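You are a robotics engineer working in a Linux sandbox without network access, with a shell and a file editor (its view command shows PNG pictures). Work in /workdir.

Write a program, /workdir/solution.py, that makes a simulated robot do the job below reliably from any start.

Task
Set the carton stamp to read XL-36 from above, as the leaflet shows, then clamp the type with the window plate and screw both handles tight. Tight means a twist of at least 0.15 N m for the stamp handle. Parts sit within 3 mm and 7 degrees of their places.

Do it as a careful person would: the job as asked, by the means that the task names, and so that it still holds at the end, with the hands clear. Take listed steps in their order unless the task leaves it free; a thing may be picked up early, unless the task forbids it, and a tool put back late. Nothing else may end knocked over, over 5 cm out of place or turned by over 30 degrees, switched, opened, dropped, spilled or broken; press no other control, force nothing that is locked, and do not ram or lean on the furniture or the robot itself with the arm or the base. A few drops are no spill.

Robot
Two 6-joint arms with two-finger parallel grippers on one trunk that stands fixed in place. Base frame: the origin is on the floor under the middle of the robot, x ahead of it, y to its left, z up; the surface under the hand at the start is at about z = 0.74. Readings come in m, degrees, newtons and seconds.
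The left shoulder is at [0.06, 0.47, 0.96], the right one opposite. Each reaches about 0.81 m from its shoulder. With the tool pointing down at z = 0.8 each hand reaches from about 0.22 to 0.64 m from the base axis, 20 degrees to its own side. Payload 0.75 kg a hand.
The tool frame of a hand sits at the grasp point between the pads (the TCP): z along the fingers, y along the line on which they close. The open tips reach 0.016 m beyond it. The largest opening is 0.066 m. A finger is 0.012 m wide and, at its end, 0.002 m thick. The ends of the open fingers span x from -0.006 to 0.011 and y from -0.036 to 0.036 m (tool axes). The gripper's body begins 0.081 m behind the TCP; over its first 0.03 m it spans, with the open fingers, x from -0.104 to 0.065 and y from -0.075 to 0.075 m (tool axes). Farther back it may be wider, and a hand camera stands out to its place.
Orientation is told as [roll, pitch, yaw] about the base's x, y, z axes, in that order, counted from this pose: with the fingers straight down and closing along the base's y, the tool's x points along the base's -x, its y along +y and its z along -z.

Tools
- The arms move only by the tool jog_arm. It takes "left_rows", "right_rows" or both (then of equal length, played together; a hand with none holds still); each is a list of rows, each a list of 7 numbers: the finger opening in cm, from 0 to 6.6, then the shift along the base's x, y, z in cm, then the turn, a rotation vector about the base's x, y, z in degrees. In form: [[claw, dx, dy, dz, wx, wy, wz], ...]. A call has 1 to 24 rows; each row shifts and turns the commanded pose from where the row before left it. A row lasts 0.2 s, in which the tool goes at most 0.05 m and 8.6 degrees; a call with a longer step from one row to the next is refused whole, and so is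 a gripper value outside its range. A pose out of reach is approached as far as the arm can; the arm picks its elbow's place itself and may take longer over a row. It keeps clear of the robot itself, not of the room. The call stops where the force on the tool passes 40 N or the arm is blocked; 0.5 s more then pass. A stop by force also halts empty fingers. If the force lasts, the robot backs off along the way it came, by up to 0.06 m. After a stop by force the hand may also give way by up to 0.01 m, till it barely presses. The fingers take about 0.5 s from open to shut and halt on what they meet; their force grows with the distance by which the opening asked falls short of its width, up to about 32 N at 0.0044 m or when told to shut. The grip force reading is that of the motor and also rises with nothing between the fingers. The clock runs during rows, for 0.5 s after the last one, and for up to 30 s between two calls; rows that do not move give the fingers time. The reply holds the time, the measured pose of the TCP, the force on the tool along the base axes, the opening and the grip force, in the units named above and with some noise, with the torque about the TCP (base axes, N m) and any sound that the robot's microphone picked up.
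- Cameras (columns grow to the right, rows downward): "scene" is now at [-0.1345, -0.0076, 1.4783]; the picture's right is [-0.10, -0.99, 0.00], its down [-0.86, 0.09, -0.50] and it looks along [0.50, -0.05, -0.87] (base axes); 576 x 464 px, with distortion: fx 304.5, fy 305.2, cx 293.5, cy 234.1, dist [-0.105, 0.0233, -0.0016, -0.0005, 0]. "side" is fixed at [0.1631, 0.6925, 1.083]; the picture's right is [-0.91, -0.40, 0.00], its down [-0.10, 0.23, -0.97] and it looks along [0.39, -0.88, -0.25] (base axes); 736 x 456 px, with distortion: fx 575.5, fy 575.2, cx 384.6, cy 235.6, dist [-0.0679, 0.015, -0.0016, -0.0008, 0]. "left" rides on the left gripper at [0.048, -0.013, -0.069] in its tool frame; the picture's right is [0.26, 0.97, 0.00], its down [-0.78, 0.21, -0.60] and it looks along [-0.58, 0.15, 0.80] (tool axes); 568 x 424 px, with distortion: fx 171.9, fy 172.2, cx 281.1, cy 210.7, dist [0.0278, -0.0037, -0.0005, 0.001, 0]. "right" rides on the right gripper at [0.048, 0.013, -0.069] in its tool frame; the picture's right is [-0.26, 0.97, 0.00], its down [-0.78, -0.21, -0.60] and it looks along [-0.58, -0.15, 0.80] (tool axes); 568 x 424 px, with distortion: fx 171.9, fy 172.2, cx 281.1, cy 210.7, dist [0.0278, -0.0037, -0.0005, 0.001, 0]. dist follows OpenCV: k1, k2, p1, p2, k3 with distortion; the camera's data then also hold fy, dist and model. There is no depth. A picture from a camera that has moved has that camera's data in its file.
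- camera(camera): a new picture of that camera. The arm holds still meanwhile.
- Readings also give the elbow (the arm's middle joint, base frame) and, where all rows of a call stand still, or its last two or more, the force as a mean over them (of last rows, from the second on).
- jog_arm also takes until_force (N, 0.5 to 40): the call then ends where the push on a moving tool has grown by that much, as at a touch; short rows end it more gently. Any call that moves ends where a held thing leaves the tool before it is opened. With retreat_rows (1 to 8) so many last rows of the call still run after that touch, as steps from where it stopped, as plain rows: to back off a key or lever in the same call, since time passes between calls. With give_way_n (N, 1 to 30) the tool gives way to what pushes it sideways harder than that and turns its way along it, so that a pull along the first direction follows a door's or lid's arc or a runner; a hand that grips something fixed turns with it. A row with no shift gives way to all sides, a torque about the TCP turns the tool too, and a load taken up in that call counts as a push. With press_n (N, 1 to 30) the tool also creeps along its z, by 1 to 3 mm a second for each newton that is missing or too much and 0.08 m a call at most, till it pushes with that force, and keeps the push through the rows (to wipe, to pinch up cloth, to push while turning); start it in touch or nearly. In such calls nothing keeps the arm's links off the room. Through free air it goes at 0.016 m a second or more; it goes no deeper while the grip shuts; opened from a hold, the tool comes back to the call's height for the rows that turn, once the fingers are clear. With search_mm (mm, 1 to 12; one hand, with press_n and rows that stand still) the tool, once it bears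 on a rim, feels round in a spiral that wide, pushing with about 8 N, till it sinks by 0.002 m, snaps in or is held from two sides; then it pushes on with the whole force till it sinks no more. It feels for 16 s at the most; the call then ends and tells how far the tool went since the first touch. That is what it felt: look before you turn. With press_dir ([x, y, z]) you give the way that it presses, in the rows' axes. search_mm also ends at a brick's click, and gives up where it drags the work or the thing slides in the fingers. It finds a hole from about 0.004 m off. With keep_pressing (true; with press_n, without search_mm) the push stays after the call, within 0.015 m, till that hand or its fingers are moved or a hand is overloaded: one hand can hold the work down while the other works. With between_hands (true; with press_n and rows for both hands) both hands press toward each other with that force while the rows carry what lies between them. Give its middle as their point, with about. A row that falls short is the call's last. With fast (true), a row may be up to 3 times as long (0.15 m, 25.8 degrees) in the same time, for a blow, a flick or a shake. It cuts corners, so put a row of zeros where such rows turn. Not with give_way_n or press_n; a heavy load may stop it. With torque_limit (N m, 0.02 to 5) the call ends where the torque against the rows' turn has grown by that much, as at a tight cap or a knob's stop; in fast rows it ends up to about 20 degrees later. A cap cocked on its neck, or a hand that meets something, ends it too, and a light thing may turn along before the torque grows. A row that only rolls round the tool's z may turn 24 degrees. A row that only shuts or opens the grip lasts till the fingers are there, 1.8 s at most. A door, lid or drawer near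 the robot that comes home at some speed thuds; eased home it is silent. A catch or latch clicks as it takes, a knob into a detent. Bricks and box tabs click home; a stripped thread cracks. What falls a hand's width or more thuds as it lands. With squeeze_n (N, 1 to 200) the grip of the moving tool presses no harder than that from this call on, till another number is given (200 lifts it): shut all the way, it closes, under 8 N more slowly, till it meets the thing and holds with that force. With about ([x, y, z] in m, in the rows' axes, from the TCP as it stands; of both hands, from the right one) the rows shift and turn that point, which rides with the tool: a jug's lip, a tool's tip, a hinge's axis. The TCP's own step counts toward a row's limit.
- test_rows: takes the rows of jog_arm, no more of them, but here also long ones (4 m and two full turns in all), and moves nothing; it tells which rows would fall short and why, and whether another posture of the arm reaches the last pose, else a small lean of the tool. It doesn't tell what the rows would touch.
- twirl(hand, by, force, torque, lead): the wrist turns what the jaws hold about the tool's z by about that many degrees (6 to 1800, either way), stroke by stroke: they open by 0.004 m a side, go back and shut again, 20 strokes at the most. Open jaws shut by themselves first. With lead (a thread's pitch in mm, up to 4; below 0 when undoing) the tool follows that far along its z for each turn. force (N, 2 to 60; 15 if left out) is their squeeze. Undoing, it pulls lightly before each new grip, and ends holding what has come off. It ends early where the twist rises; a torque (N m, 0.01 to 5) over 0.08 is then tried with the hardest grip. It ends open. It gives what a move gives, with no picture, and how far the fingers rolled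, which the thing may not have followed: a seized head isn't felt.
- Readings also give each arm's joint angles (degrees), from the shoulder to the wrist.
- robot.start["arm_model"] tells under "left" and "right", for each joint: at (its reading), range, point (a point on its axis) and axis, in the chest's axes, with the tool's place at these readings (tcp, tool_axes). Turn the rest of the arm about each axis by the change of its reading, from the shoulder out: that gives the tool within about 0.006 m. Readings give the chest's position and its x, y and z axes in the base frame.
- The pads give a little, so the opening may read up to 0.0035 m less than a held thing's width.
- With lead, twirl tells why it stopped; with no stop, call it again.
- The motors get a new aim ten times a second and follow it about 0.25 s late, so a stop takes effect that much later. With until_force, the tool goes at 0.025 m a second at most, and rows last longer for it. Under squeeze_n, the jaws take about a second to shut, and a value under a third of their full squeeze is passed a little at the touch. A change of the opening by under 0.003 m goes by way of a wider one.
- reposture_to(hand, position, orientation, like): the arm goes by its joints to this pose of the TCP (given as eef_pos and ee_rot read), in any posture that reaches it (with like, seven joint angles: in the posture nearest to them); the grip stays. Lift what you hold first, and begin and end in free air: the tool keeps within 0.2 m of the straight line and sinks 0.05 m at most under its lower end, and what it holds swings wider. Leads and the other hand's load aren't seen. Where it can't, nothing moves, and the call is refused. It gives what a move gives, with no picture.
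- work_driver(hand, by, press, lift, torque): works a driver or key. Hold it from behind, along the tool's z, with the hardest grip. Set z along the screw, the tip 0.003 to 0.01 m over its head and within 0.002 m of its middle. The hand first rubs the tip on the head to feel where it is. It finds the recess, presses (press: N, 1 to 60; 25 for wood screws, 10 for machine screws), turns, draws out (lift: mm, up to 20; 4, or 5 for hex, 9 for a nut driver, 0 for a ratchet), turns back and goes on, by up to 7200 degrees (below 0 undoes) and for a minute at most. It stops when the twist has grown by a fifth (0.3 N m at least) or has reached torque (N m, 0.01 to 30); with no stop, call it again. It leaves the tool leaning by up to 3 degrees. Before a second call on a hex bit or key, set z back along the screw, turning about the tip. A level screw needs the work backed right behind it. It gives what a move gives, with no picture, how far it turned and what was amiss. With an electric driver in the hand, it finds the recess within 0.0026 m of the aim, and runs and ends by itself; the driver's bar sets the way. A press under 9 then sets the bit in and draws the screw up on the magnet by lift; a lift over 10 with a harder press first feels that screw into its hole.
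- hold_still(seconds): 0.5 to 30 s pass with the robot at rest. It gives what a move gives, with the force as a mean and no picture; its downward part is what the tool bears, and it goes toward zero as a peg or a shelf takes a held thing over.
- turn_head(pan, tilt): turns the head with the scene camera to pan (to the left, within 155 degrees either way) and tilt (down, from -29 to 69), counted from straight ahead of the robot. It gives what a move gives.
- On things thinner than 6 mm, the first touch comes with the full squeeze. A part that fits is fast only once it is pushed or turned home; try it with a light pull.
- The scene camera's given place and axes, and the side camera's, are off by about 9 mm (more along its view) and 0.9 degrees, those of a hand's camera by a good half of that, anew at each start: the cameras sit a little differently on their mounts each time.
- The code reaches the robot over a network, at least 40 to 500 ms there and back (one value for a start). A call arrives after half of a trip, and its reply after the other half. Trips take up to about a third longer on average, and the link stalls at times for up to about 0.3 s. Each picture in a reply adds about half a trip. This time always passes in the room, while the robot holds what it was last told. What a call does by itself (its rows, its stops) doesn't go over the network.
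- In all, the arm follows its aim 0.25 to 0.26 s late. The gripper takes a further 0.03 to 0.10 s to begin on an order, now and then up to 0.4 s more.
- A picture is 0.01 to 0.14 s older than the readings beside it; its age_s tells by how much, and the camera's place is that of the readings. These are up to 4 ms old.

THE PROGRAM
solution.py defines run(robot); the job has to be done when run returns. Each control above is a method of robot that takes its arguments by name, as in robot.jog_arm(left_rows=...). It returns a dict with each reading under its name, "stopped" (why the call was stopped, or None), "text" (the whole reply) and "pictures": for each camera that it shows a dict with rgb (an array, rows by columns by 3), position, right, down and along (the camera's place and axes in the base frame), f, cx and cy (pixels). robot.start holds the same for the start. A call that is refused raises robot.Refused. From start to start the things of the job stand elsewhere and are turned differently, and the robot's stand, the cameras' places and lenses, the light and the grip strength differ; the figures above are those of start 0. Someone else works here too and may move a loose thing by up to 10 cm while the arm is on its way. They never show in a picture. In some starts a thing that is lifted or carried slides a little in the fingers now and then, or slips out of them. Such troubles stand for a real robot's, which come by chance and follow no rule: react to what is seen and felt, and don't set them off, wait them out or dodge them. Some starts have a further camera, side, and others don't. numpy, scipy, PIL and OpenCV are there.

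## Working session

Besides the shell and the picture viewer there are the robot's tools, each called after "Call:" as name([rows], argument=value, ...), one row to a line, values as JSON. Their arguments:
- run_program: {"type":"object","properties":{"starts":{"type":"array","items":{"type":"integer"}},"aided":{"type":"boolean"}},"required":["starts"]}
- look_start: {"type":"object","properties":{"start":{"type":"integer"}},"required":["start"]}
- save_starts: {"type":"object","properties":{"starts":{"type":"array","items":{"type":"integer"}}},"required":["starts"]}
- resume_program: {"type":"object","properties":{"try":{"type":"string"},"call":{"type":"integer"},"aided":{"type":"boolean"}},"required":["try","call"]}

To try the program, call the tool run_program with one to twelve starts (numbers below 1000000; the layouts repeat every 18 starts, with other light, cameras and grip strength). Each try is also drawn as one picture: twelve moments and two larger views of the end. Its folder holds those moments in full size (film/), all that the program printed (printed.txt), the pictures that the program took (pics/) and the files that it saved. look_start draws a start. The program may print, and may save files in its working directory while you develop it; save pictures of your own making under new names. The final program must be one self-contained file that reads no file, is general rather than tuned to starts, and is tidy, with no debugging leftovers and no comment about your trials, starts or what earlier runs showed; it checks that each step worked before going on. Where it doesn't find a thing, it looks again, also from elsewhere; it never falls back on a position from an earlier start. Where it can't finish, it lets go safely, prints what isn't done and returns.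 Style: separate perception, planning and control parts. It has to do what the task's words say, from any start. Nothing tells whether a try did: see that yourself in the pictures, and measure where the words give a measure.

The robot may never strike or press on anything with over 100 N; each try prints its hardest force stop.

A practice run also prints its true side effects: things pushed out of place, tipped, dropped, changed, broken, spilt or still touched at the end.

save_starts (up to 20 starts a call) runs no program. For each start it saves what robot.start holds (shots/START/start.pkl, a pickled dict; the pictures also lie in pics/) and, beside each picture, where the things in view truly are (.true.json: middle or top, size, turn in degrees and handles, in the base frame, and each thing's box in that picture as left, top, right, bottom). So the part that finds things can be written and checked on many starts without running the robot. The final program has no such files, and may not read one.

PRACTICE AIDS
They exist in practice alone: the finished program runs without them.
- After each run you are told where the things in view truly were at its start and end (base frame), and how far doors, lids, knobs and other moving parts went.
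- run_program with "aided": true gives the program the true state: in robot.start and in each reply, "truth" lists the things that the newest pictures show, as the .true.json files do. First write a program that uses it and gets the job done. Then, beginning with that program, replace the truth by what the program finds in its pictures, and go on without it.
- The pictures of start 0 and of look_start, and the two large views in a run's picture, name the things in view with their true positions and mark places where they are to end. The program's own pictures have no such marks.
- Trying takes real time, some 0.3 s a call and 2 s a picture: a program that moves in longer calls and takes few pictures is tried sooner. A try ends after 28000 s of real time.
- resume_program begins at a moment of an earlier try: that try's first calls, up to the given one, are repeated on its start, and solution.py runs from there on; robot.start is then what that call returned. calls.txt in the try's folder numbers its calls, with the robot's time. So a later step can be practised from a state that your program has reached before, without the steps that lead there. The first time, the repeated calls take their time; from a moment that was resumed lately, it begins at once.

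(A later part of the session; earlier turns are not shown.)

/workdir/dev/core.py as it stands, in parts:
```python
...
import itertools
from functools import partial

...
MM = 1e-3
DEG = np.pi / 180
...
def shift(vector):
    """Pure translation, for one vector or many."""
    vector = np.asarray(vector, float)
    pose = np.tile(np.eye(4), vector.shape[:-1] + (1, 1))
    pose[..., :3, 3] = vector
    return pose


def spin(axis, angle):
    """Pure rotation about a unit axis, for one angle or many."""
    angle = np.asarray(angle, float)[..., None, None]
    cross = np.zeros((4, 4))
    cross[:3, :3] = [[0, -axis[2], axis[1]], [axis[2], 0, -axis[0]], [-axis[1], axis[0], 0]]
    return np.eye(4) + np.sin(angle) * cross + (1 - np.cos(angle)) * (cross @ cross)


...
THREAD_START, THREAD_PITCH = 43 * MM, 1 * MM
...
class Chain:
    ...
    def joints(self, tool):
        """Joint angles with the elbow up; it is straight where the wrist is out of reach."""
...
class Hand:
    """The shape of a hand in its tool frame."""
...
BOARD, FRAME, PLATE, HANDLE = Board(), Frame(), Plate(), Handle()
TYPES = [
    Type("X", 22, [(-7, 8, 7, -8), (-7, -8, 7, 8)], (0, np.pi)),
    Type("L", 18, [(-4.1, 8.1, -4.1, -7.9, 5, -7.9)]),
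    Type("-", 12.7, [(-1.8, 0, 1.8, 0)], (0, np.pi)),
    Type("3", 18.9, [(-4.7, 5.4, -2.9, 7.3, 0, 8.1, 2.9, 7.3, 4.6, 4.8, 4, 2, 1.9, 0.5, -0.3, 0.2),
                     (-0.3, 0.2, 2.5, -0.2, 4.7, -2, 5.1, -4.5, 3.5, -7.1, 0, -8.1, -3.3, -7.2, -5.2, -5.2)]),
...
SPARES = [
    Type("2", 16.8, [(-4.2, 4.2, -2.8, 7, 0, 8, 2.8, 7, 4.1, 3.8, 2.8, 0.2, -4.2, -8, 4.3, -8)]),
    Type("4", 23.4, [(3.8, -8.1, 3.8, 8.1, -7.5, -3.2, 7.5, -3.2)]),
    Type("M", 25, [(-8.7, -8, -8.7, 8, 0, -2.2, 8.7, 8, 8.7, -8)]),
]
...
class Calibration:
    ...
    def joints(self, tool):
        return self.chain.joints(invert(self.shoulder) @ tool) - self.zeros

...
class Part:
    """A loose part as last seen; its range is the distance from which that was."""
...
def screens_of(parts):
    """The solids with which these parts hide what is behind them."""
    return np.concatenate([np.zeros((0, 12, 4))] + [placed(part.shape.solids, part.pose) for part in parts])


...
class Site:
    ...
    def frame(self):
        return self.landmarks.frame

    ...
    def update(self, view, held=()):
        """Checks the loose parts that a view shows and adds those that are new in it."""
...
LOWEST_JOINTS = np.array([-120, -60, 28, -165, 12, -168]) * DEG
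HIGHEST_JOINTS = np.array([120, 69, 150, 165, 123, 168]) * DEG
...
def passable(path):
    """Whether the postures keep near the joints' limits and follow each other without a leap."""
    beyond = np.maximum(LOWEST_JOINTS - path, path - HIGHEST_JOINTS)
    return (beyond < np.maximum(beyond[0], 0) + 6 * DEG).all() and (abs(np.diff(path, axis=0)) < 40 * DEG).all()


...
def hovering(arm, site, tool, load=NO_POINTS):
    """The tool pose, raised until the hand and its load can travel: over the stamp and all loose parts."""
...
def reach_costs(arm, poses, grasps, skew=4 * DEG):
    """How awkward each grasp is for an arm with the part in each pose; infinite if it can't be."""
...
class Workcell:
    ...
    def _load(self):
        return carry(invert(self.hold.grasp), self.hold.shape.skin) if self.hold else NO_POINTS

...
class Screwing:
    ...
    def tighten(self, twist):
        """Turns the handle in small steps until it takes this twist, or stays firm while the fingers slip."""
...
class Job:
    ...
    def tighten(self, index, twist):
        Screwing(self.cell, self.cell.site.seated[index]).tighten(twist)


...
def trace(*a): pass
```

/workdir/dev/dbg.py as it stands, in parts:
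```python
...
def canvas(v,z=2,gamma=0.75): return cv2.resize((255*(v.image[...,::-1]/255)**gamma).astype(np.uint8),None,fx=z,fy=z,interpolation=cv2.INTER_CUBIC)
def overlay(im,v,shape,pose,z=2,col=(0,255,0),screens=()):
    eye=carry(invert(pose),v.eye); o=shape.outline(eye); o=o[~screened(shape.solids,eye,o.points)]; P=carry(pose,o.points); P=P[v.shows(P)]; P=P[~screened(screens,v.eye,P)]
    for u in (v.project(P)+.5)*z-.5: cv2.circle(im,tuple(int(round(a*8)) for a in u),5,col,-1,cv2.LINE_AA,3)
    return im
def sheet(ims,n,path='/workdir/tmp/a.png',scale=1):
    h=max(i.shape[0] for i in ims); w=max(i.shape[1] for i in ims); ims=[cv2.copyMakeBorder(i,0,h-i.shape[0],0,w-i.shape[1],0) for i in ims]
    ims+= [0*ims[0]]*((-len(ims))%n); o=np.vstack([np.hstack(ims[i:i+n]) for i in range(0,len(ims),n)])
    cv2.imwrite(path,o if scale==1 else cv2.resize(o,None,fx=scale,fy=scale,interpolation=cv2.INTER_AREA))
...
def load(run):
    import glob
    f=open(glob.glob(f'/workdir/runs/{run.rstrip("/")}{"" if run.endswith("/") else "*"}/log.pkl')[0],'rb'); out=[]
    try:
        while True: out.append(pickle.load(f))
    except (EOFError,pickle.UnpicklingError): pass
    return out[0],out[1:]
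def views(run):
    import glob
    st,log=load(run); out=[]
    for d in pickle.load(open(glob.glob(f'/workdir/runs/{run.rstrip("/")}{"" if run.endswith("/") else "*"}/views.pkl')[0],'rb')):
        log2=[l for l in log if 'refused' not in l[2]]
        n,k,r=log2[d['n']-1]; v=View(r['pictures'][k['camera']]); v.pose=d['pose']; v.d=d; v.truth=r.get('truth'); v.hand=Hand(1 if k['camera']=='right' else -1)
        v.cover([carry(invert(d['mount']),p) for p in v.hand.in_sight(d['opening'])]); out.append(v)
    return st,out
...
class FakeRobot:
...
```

```bash
cd /workdir; cut -c1-130 runs/025_start0/trace.txt | grep -E " step |mishap| move |Trace" ; cut -c1-130 runs/025_start0/trace.txt | awk '/running the left/{f=1} f' | grep -E "frame|turn [0-9]{2,3}\." | head -50
```

```text
   0     0 step finding the stamp
  17    34 step setting the type X
  20    47 move X left True [-74.2  79.2  15.8] True [ 0.  36.3  0. ]
  42    92 step setting the type L
  44    95 move L left False [117.5  86.9  15.8] True [-70.  30.   0.]
  58   124 move L right True [-70.4  29.6  16. ] True [ 0.  16.1  0. ]
  63   135 move L right True [-70.8  30.2  15.9] True [ 0.  16.1  0. ]
  82   165 step setting the type -
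  84   168 move - right True [-61.1 -83.3  15.9] True [0.  0.6 0. ]
 106   202 step setting the type 3
 109   209 move 3 left False [-131.3  237.    15.8] True [-70.  75.   0.]
 122   235 move 3 right True [-70.   75.5  16. ] True [  0.  -15.4   0. ]
 128   251 move 3 right True [-70.7  75.2  15.8] True [  0.  -15.4   0. ]
 148   287 step setting the type 6
 165   315 move 6 left False [ -1.2 279.    4.9] True [-70.  30.   0.]
 178   342 move 6 right True [-68.5  28.6  16. ] True [  0.  -35.1   0. ]
 184   356 move 6 right True [-69.8  28.6  16. ] True [  0.  -35.1   0. ]
 204   385 step laying the window plate
 206   388 move plate right True [120.3 -70.2  12.3] True [ 0.  0. 35.]
 232   432 step fitting the left handle
 234   435 move handle right True [ -27.  -200.    24.5] True [-0.6 69.9 43. ]
 240   446 mishap a move is out of the arm's reach
 249   462 move handle right True [   4.9 -264.3   13.5] True [ 0.4 70.2 43. ]
 257   477 mishap a move is out of the arm's reach
 266   492 move handle right True [-261.3 -240.    13.5] True [ 0.4 70.2 43. ]
 272   505 mishap a move is out of the arm's reach
 281   519 move handle right True [-223.1 -195.9   13.5] True [ 0.4 70.2 43. ]
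 287   531 mishap a move is out of the arm's reach
 296   546 move handle right True [-259.9 -241.1   13.5] True [ 0.4 70.2 43. ]
 302   559 mishap a move is out of the arm's reach
 311   575 move handle right True [-223.3 -195.4   13.6] True [ 0.4 70.2 43. ]
 331   609 step fitting the right handle
 333   614 move handle right True [-261.1 -240.5   13.5] True [  0.4 -70.4  43. ]
 339   625 mishap a move is out of the arm's reach
 349   645 move handle right True [-260.6 -241.2   13.5] True [  0.4 -70.4  43. ]
 373   684 step running the left handle down
 438   851 mishap something keeps the fingers from a handle
 446   863 mishap a move is out of the arm's reach
 463   895 mishap something keeps the fingers from a handle
 485   944 mishap something keeps the fingers from a handle
 502   981 step running the right handle down
 624  1237 step turning the right handle snug
 672  1314 step turning the left handle snug
 721  1394 step turning the left handle tight
 735  1417 step turning the right handle tight
 737  1423 mishap a move is out of the arm's reach
 739  1425 mishap a move is out of the arm's reach
 741  1428 mishap a move is out of the arm's reach
 743  1431 mishap a move is out of the arm's reach
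 745  1433 mishap a move is out of the arm's reach
 747  1436 mishap a move is out of the arm's reach
 749  1438 mishap a move is out of the arm's reach
 751  1441 mishap a move is out of the arm's reach
 753  1443 mishap a move is out of the arm's reach
 376   692 frame 0.22/35 0.78/131 [ 1.8 -0.2 -0.4]
 379   702 turn 145.1 z 42.60 twist -0.04 29.8 
 382   708 frame 0.22/50 0.36/80 [-1.2  0.7  2.7]
 384   717 turn 145.7 z 42.19 twist -0.07 29.8 
 387   723 frame 0.28/66 0.36/83 [-1.1  0.6  2.8]
 390   732 turn 145.2 z 41.79 twist -0.06 30.4 
 393   738 frame 0.35/81 0.38/86 [-1.1  0.5  2.7]
 396   746 turn 144.5 z 41.39 twist -0.07 30.4 
 399   752 frame 0.33/77 0.35/82 [-1.   0.5  2.8]
 402   760 turn 145.6 z 40.98 twist -0.11 30.4 
 405   767 frame 0.29/66 0.61/142 [-0.9  0.2 -0.3]
 407   774 turn 145.5 z 40.58 twist -0.12 29.8 
 410   780 frame 0.30/71 0.68/163 [ 0.3  0.5 -1.1]
 413   788 turn 144.5 z 40.18 twist -0.06 29.8 
 416   795 frame 0.31/72 0.63/153 [ 0.6  1.  -0.9]
 418   804 turn 143.8 z 39.78 twist -0.03 30.1 
 421   810 frame 0.27/64 0.51/118 [ 1.1 -3.  -1.3]
 426   823 turn 145.4 z 39.37 twist -0.04 30.4 
 429   830 frame 0.12/28 0.48/119 [ 1.9  3.7 -0.1]
 432   840 turn 144.4 z 38.97 twist -0.12 30.1 
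 435   846 frame 0.06/13 0.66/172 [ 4.6  4.5 -2.8]
 442   856 frame 0.07/13 0.80/166 [ 4.8  4.2 -2.8]
 450   867 frame 0.24/37 0.71/111 [-0.3  0.6  0.3]
 454   878 turn 72.0 z 38.77 twist 0.07 29.8 stopped in row 12 (left hand): the torque grew by the amount asked; the commanded pos
 457   884 turn 54.0 z 38.59 twist -0.12 29.8 
 460   890 frame 0.25/55 0.34/78 [1.2 2.1 0.6]
 468   900 frame 0.06/9 0.81/147 [ 1.2  2.  -1.1]
 471   912 turn 139.1 z 38.20 twist -0.04 30.4 
 474   918 frame 0.30/68 0.68/152 [-0.8  0.5  0.8]
 479   933 turn 139.6 z 37.81 twist 0.02 29.8 
 482   940 frame 0.29/67 0.66/151 [-0.7  0.4  0.7]
 489   949 frame 0.29/50 0.71/121 [-0.7  0.4  0.7]
 492   961 turn 139.6 z 37.42 twist -0.08 30.4 
 495   967 frame 0.57/123 0.68/149 [0.  0.5 0.3]
 500   978 turn 44.7 z 37.30 twist -0.18 29.8 
 506   990 frame 0.38/113 0.75/223 [0.5 1.  0.9]
 512  1006 turn 155.5 z 42.57 twist -0.08 29.8 
 516  1013 frame 0.25/49 0.70/140 [-0.7 -1.  -0.9]
 520  1023 turn 156.2 z 42.13 twist -0.22 30.1 
 524  1030 frame 0.18/33 0.78/149 [-0.4 -1.4 -1.4]
 529  1041 turn 155.5 z 41.70 twist -0.11 30.4 
 533  1048 frame 0.59/119 0.71/145 [-0.5  0.  -0.2]
 539  1060 turn 155.6 z 41.27 twist -0.10 30.4 
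 543  1067 frame 0.62/122 0.71/140 [-0.3 -0.3  0.1]
 547  1076 turn 154.9 z 40.84 twist -0.09 29.8 
 551  1084 frame 0.64/117 0.69/127 [-0.1  0.1 -0.2]
 556  1095 turn 155.0 z 40.41 twist -0.18 29.8 
 560  1102 frame 0.62/115 0.65/121 [-0.5  0.1  0.2]
 564  1112 turn 154.9 z 39.98 twist -0.10 30.1 
 568  1119 frame 0.56/106 0.67/128 [-0.6  0.2  0.2]
```

```bash
cd /workdir; cat >> dev/dbg.py <<'E'
SH={s.name:s for s in [HANDLE,PLATE]+TYPES+SPARES}; SH.update(Board=BOARD,Frame=FRAME)
def state(run,n):
    import glob
    d=glob.glob(f'/workdir/runs/{run}*')[0]; st=pickle.load(open(d+'/log.pkl','rb')); R=FakeRobot(st); R.Refused=KeyError
    class U(pickle.Unpickler):
        def persistent_load(s,k): return R if k=='robot' else Trouble if k=='trouble' else KeyError if k=='refused' else st if k=='reply' else Hand(1 if k=='hand1' else -1) if k[:4]=='hand' else SH[k[5:]]
        def find_class(s,m,n): return getattr(core,n) if hasattr(core,n) and not m.startswith(('numpy','builtins','functools')) else super().find_class(m,n)
    return U(open(f'{d}/state_{n}.pkl','rb')).load()
def show(run,idx,n=3,z=1.1):
    V=views(run)[1]; ims=[]
    for i in idx:
        v=V[i]; d=v.d; im=canvas(v,z); parts=[Part(SH[a],p) for a,p in d['seated']]+[Part(SH[a],p) for a,p,_ in d['loose']]+([Part(SH[d['held'][0]],d['held'][1])] if d['held'] else [])
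        scr=np.concatenate([BOARD.solids,screens_of(parts)]); overlay(im,v,FRAME,d['frame'],z,screens=scr)
        for p in parts: overlay(im,v,p.shape,p.pose,z,(0,0,255),scr)
        cv2.putText(im,f"{i} n{d['n']}",(5,18),0,.6,(0,255,255),2); ims.append(im)
    sheet(ims,n)
E
grep -E " look " runs/025_start0/trace.txt | awk '$1>=376' | awk '{printf "%s:%s ",$1,$4}'; python -c "
import sys; sys.path.insert(0,'dev')
from dbg import *
V=views('025_start0')[1]; I=[i for i,v in enumerate(V) if v.d['n'] in (376,382,410,435,516,551)]
show('025_start0',I)"
```

```text
376:88 382:89 387:90 393:91 399:92 405:93 410:94 416:95 421:96 429:97 435:98 442:99 450:100 460:101 468:102 474:103 482:104 489:105 495:106 506:107 516:108 524:109 533:110 543:111 551:112 560:113 568:114 578:115 586:116 593:117 600:118 609:119 617:120 627:121 655:122 676:123 704:124 724:125 
```

View /workdir/tmp/a.png

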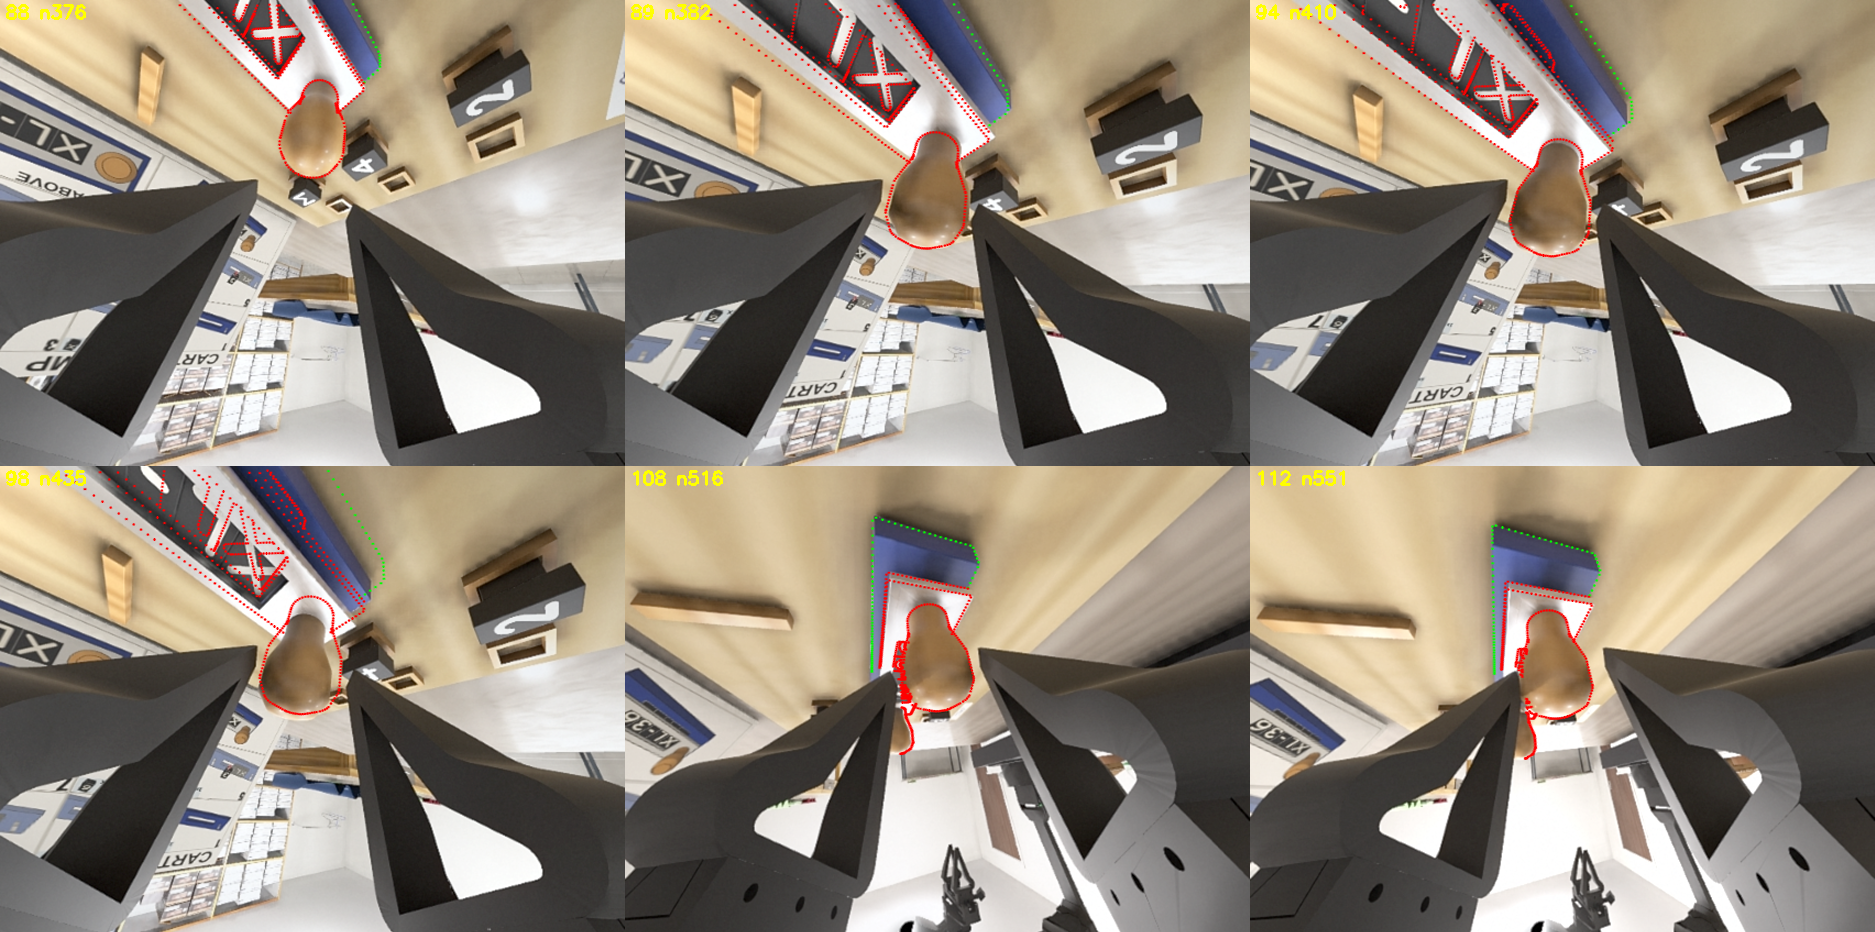

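```bash
cd /workdir; cat > tmp/g1.py <<'E'
import sys; sys.path.insert(0,'/workdir/dev')
from dbg import *
np.set_printoptions(precision=0)
op=core.paced
def pc(chain,path,speed):
    if not passable(path):
        b=np.maximum(LOWEST_JOINTS-path,path-HIGHEST_JOINTS); k=b.max(1).argmax(); j=abs(np.diff(path,axis=0)).max(1).argmax()
        print('len',len(path),'beyond',k,path[k]/DEG,'leap',j,path[j]/DEG,path[j+1]/DEG,'start',path[0]/DEG,'end',path[-1]/DEG)
    raise SystemExit
core.paced=pc
for run,n,y in (('025_start2',200,70),('025_start2',236,70),('025_start0',240,70),('025_start0',339,-70)):
    job=state(run,n); cell=job.cell; h=cell.hold; arm=h.arm
    mv=[l for l in open(f'runs/{run}/trace.txt') if ' move ' in l and int(l.split()[0])<n][-1]
    for yaw in np.arange(0,360,15)*DEG:
        pose=cell.site.frame@shift([0,y*MM,THREAD_START])@spin(Z,yaw)
        c=reach_costs(arm,pose[None],h.grasp[None],20*DEG)[0,0]
        if c<3:
            print(run,n,yaw/DEG,'%.1f'%c,arm.calibration.joints(pose@h.grasp)/DEG,arm.calibration.joints(hovering(arm,cell.site,pose@h.grasp,cell._load()))/DEG)
job=state('025_start0',737); cell=job.cell
try: job.tighten(-1,.26)
except SystemExit: pass
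E
python tmp/g1.py
```

```text
025_start2 200 0.0 0.1 [ 41.  56.  43.   4.  67. -23.] [ 41.  55.  41.   3.  70. -22.]
025_start2 200 14.999999999999998 0.7 [ 40.  59.  39.   7.  71. -39.] [ 40.  58.  36.   7.  74. -39.]
025_start2 200 300.0 1.7 [ 46.  61.  34. -13.  75.  46.] [ 46.  60.  31. -13.  79.  45.]
025_start2 200 315.0 0.3 [ 45.  57.  41. -10.  69.  30.] [ 45.  56.  39. -10.  72.  29.]
025_start2 200 330.0 0.1 [44. 56. 44. -6. 66. 13.] [44. 55. 42. -6. 69. 12.]
025_start2 200 345.0 0.0 [43. 55. 45. -1. 65. -5.] [43. 54. 43. -1. 68. -5.]
025_start2 236 135.0 0.8 [  47.   59.   38.  -13.   73. -133.] [  47.   58.   36.  -13.   76. -134.]
025_start2 236 150.0 0.0 [  46.   56.   45.  -10.   67. -149.] [  46.   54.   43.  -10.   70. -149.]
025_start2 236 195.0 0.4 [ 41.  54.  48.   4.  64. 158.] [ 41.  53.  46.   3.  68. 158.]
025_start2 236 210.0 0.1 [ 40.  56.  43.   7.  69. 140.] [ 40.  55.  41.   7.  72. 141.]
025_start2 236 225.0 1.4 [ 39.  60.  36.  10.  75. 125.] [ 39.  60.  33.  10.  79. 126.]
025_start0 240 105.0 0.6 [  52.   60.   42.  -18.   48. -155.] [  52.   59.   41.  -17.   50. -156.]
025_start0 240 135.0 0.4 [ 46.  59.  45.  11.  45. 154.] [ 46.  57.  44.  11.  47. 155.]
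025_start0 240 150.0 1.9 [ 43.  64.  35.  22.  55. 133.] [ 43.  63.  33.  21.  57. 135.]
025_start0 339 29.999999999999996 2.3 [ 42.  61.  32. -11.  85.  68.] [ 42.  61.  29. -11.  89.  67.]
025_start0 339 45.0 0.6 [ 42.  58.  39. -10.  79.  53.] [ 42.  57.  36. -10.  83.  52.]
025_start0 339 59.99999999999999 0.1 [42. 56. 44. -8. 75. 37.] [42. 55. 41. -8. 78. 37.]
025_start0 339 75.0 0.0 [41. 54. 47. -6. 72. 21.] [41. 53. 45. -6. 75. 21.]
025_start0 339 90.0 0.0 [40. 53. 48. -3. 70.  5.] [40. 52. 46. -3. 73.  5.]
025_start0 339 105.0 0.0 [ 39.  53.  48.  -0.  70. -12.] [ 39.  52.  46.  -0.  73. -12.]
025_start0 339 119.99999999999999 0.0 [ 38.  54.  47.   3.  71. -28.] [ 38.  53.  45.   3.  75. -28.]
025_start0 339 135.0 0.1 [ 38.  55.  44.   5.  74. -45.] [ 38.  54.  42.   5.  77. -44.]
025_start0 339 150.0 0.5 [ 37.  58.  40.   7.  78. -60.] [ 37.  57.  37.   7.  82. -60.]
025_start0 339 165.0 2.0 [ 37.  61.  33.   8.  84. -75.] [ 37.  61.  30.   8.  88. -74.]
len 49 beyond 48 [ 35.  64.  22.  14.  93. -84.] leap 42 [ 35.  63.  26.  13.  93. -82.] [ 35.  64.  24.  14.  93. -84.] start [  5. -10. 105.  -0.  85.   5.] end [ 35.  64.  22.  14.  93. -84.]
```

```bash
cd /workdir; awk '$1>=262 && $1<=303' runs/025_start2/trace.txt | cut -c1-170; python -c "
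import sys; sys.path.insert(0,'dev')
from dbg import *
show('025_start2',[59,60,61,62,63,64])"
```

```text
 265   564 look 57 l True [-0.1 -0.1 -0.4 -0.  -0.1  0. ]
 265   564 move handle right True [-224.1 -104.    13.6] True [ 0.8 69.9 43. ]
 269   576 frame 0.88/240 0.88/241 [0.  0.2 0. ]
 269   576 look 58 r True [-0.2  0.3 -0.2 -0.1 -0.1 -0.1]
 271   580 frame 0.90/174 0.90/173 [ 0.1 -0.3  0.3]
 271   580 look 59 r True [ 0.   0.7 -0.4 -0.1 -0.1 -0. ]
 271   580 move handle right True [-221.1  118.5   13.5] True [ 0.8 69.9 43. ]
 273   583 look 60 r True [ 0.1  0.1 -0.2  0.   0.  -0. ]
 277   592 at grasp [ 1.3  1.9  0.3  0.4 -0.2  0.1]
 278   593 gripped 30.5 32.0
 282   603 frame 0.67/162 0.97/237 [-0.6  0.2  0.1]
 282   603 look 61 r True [ 0.2  0.1 -0.2 -0.   0.  -0.1]
 282   603 held handle 0.89/33 0.91/31 [ 0.1  0.9 -0.2  0.3 -0.   0.1] [ 0.2  0.9 -0.4  1.9 -0.7  2.1] False
 284   606 look 62 r True [ 0.2  0.3  0.1 -0.  -0.  -0. ]
 284   606 held handle 0.79/29 0.62/35 [-0.2  0.1 -0.1  0.1 -0.   0. ] [-2.  -0.7  3.7 -0.3 14.7  0. ] True
 292   624 aligned [-23.  -31.3   4.1  -3.6   1.7   1.9]
 293   625 lowered [-21.6 -29.9  14.7  -3.1   1.1   1.9]
 294   625 frame 0.89/497 0.93/506 [-0.1 -0.4  0. ]
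 294   625 look 63 r True [ 1.3  1.2  0.2 -0.   0.1 -0.1]
 294   625 held handle 0.63/36 0.71/38 [ 0.1  1.   0.1  0.3 -0.2  0. ] [ 1.4  1.1 -1.7 -0.7 -8.1  0.7] True
 294   625 foot 19.1
 295   629 mishap the right arm stopped: stopped in row 9 (right hand): the force on the tool passed its limit at 40 N (the readings are from after the stop); the command
 297   633 mishap the right arm stopped: stopped in row 5 (right hand): the force on the tool passed its limit at 40 N (the readings are from after the stop); the command
 302   646 frame 0.87/111 0.90/113 [ 0.6 -0.1  0.1]
 302   646 look 64 r True [ 0.4  0.  -0.5  0.   0.1  0. ]
 302   646 held handle 0.61/32 0.71/36 [-0.6 -0.1 -0.5 -0.2 -0.7 -0. ] [-0.6 -0.  -0.5 -1.9 -1.9 -0.8] True
```

View /workdir/tmp/a.png

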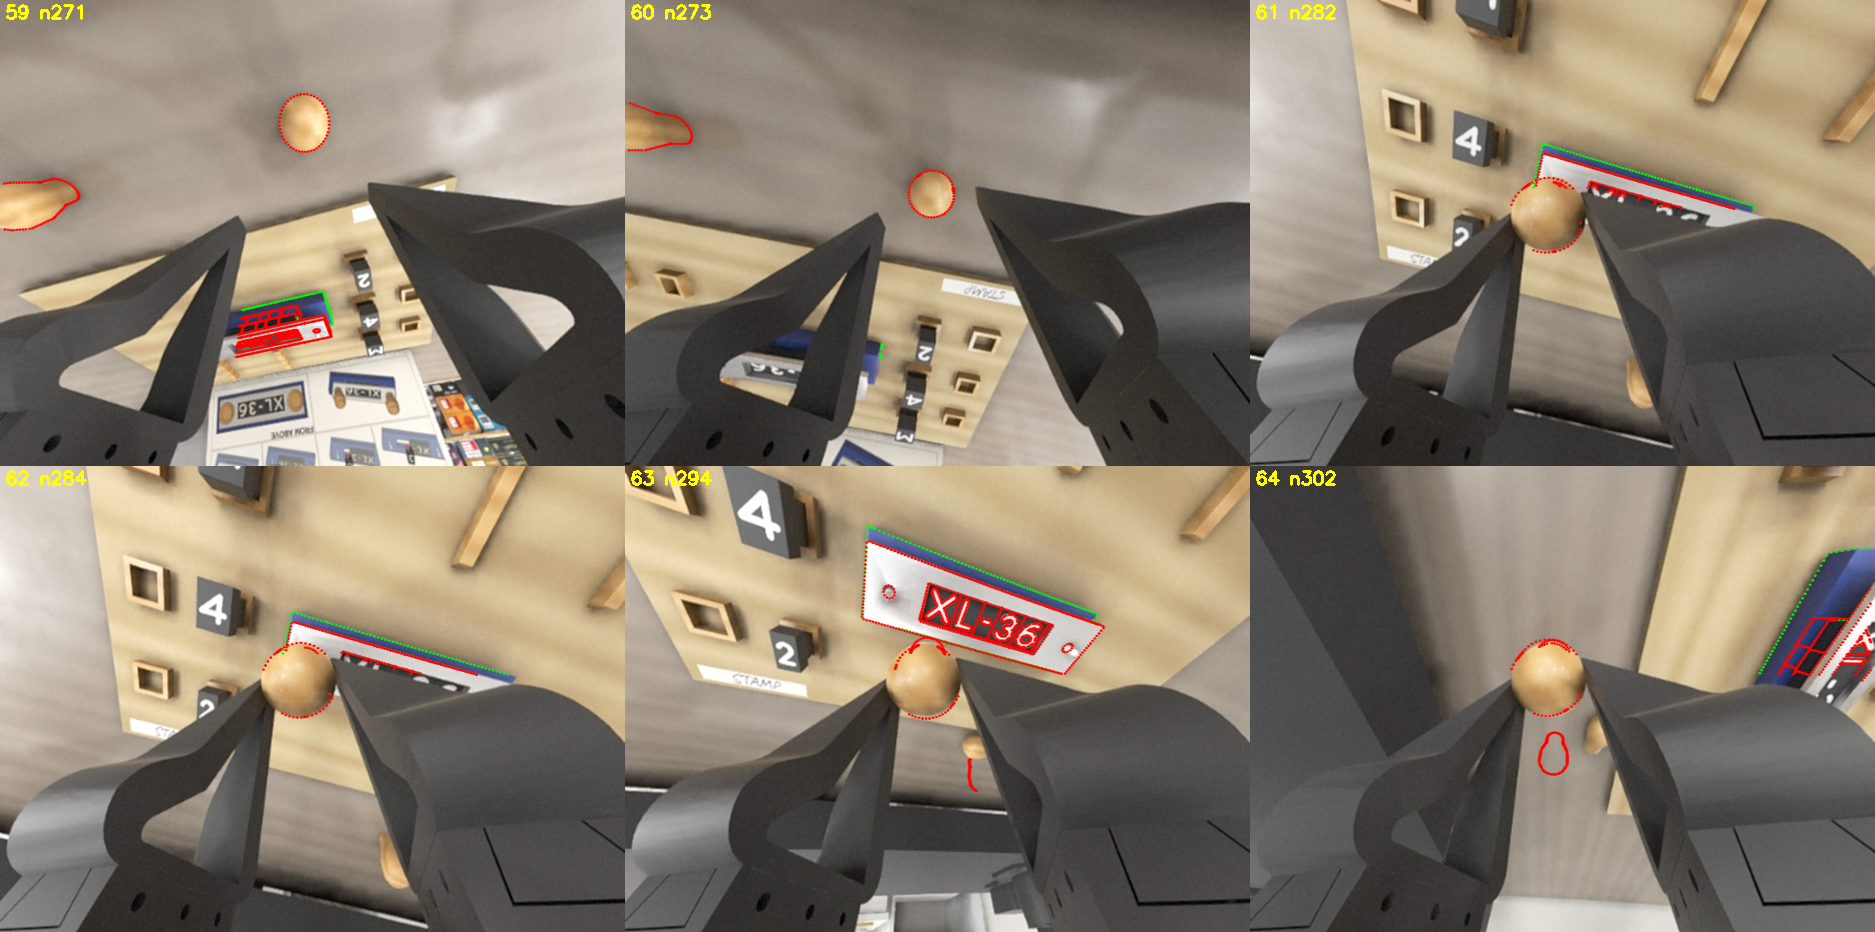

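```bash
cd /workdir; python - <<'E'
import sys; sys.path.insert(0,'dev')
from dbg import *
st,log=load('025_start2'); log=[l for l in log if 'refused' not in l[2]]
np.set_printoptions(precision=0)
for i in range(283,298):
    n,k,r=log[i]
    if 'right_joint angles' in r: print(i+1,n,len(k.get('right_rows',[])),np.array(r['right_joint angles']),np.array(r['right_ft_force']),(r['stopped'] or '')[:40])
# timing
T={}
t=0
for n,k,r in log:
    if 'time' in r: T.setdefault(n,[]).append((r['time']-t,len(k.get('right_rows',k.get('left_rows',[])))*.2+.5)); t=r['time']
for n,v in T.items(): print(n,len(v),np.sum(v,0))
print(log[20][2].keys(), [l[2].keys() for l in log if l[0]=='camera'][3])
E
```

```text
285 jog_arm 5 [  43.   68.    0.   15.   -0.   98. -172.] [ 0. -1.  1.] 
286 jog_arm 12 [  43.    5.    0.  149.   -0.   27. -166.] [ 5.  4. -5.] 
287 jog_arm 10 [  43.   48.    0.   53.   -5.   82. -169.] [-13. -13.  -1.] 
288 jog_arm 5 [  43.   68.    0.   14.   -4.   98. -171.] [-5. -3.  1.] 
289 jog_arm 18 [  43.   -4.    0.  151.   -4.   33. -167.] [ 5.  5. -3.] 
290 jog_arm 16 [  43.   68.    0.   15.   -4.  101. -172.] [-6. -4.  1.] 
291 jog_arm 15 [  43.   69.    0.   14.   -4.  101. -172.] [ 4.  4. -2.] 
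292 jog_arm 21 [  43.   69.    0.   14.   -4.  101. -172.] [ 4.  4. -1.] 
293 jog_arm 24 [  43.   68.    0.   14.   -4.  101. -172.] [-4. -4.  2.] 
295 jog_arm 13 [  43.   69.    0.    6.   -5.  104. -173.] [-3. -2. -4.] stopped in row 9 (right hand): the force
296 jog_arm 4 [  43.   68.    0.    8.   -5.  103. -173.] [-5. -4. -7.] 
297 jog_arm 24 [  43.   70.    0.    4.   -5.  112. -172.] [22. 20. 10.] stopped in row 5 (right hand): the force
298 jog_arm 4 [  43.   67.    0.    8.   -5.  110. -172.] [3. 4. 4.] 
reposture_to 9 [11.  4.]
turn_head 1 [2. 0.]
jog_arm 548 [1528. 1182.]
dict_keys(['stopped', 'text', 'taken', 'truth', 'pictures']) dict_keys(['stopped', 'text', 'taken', 'truth', 'pictures'])
```

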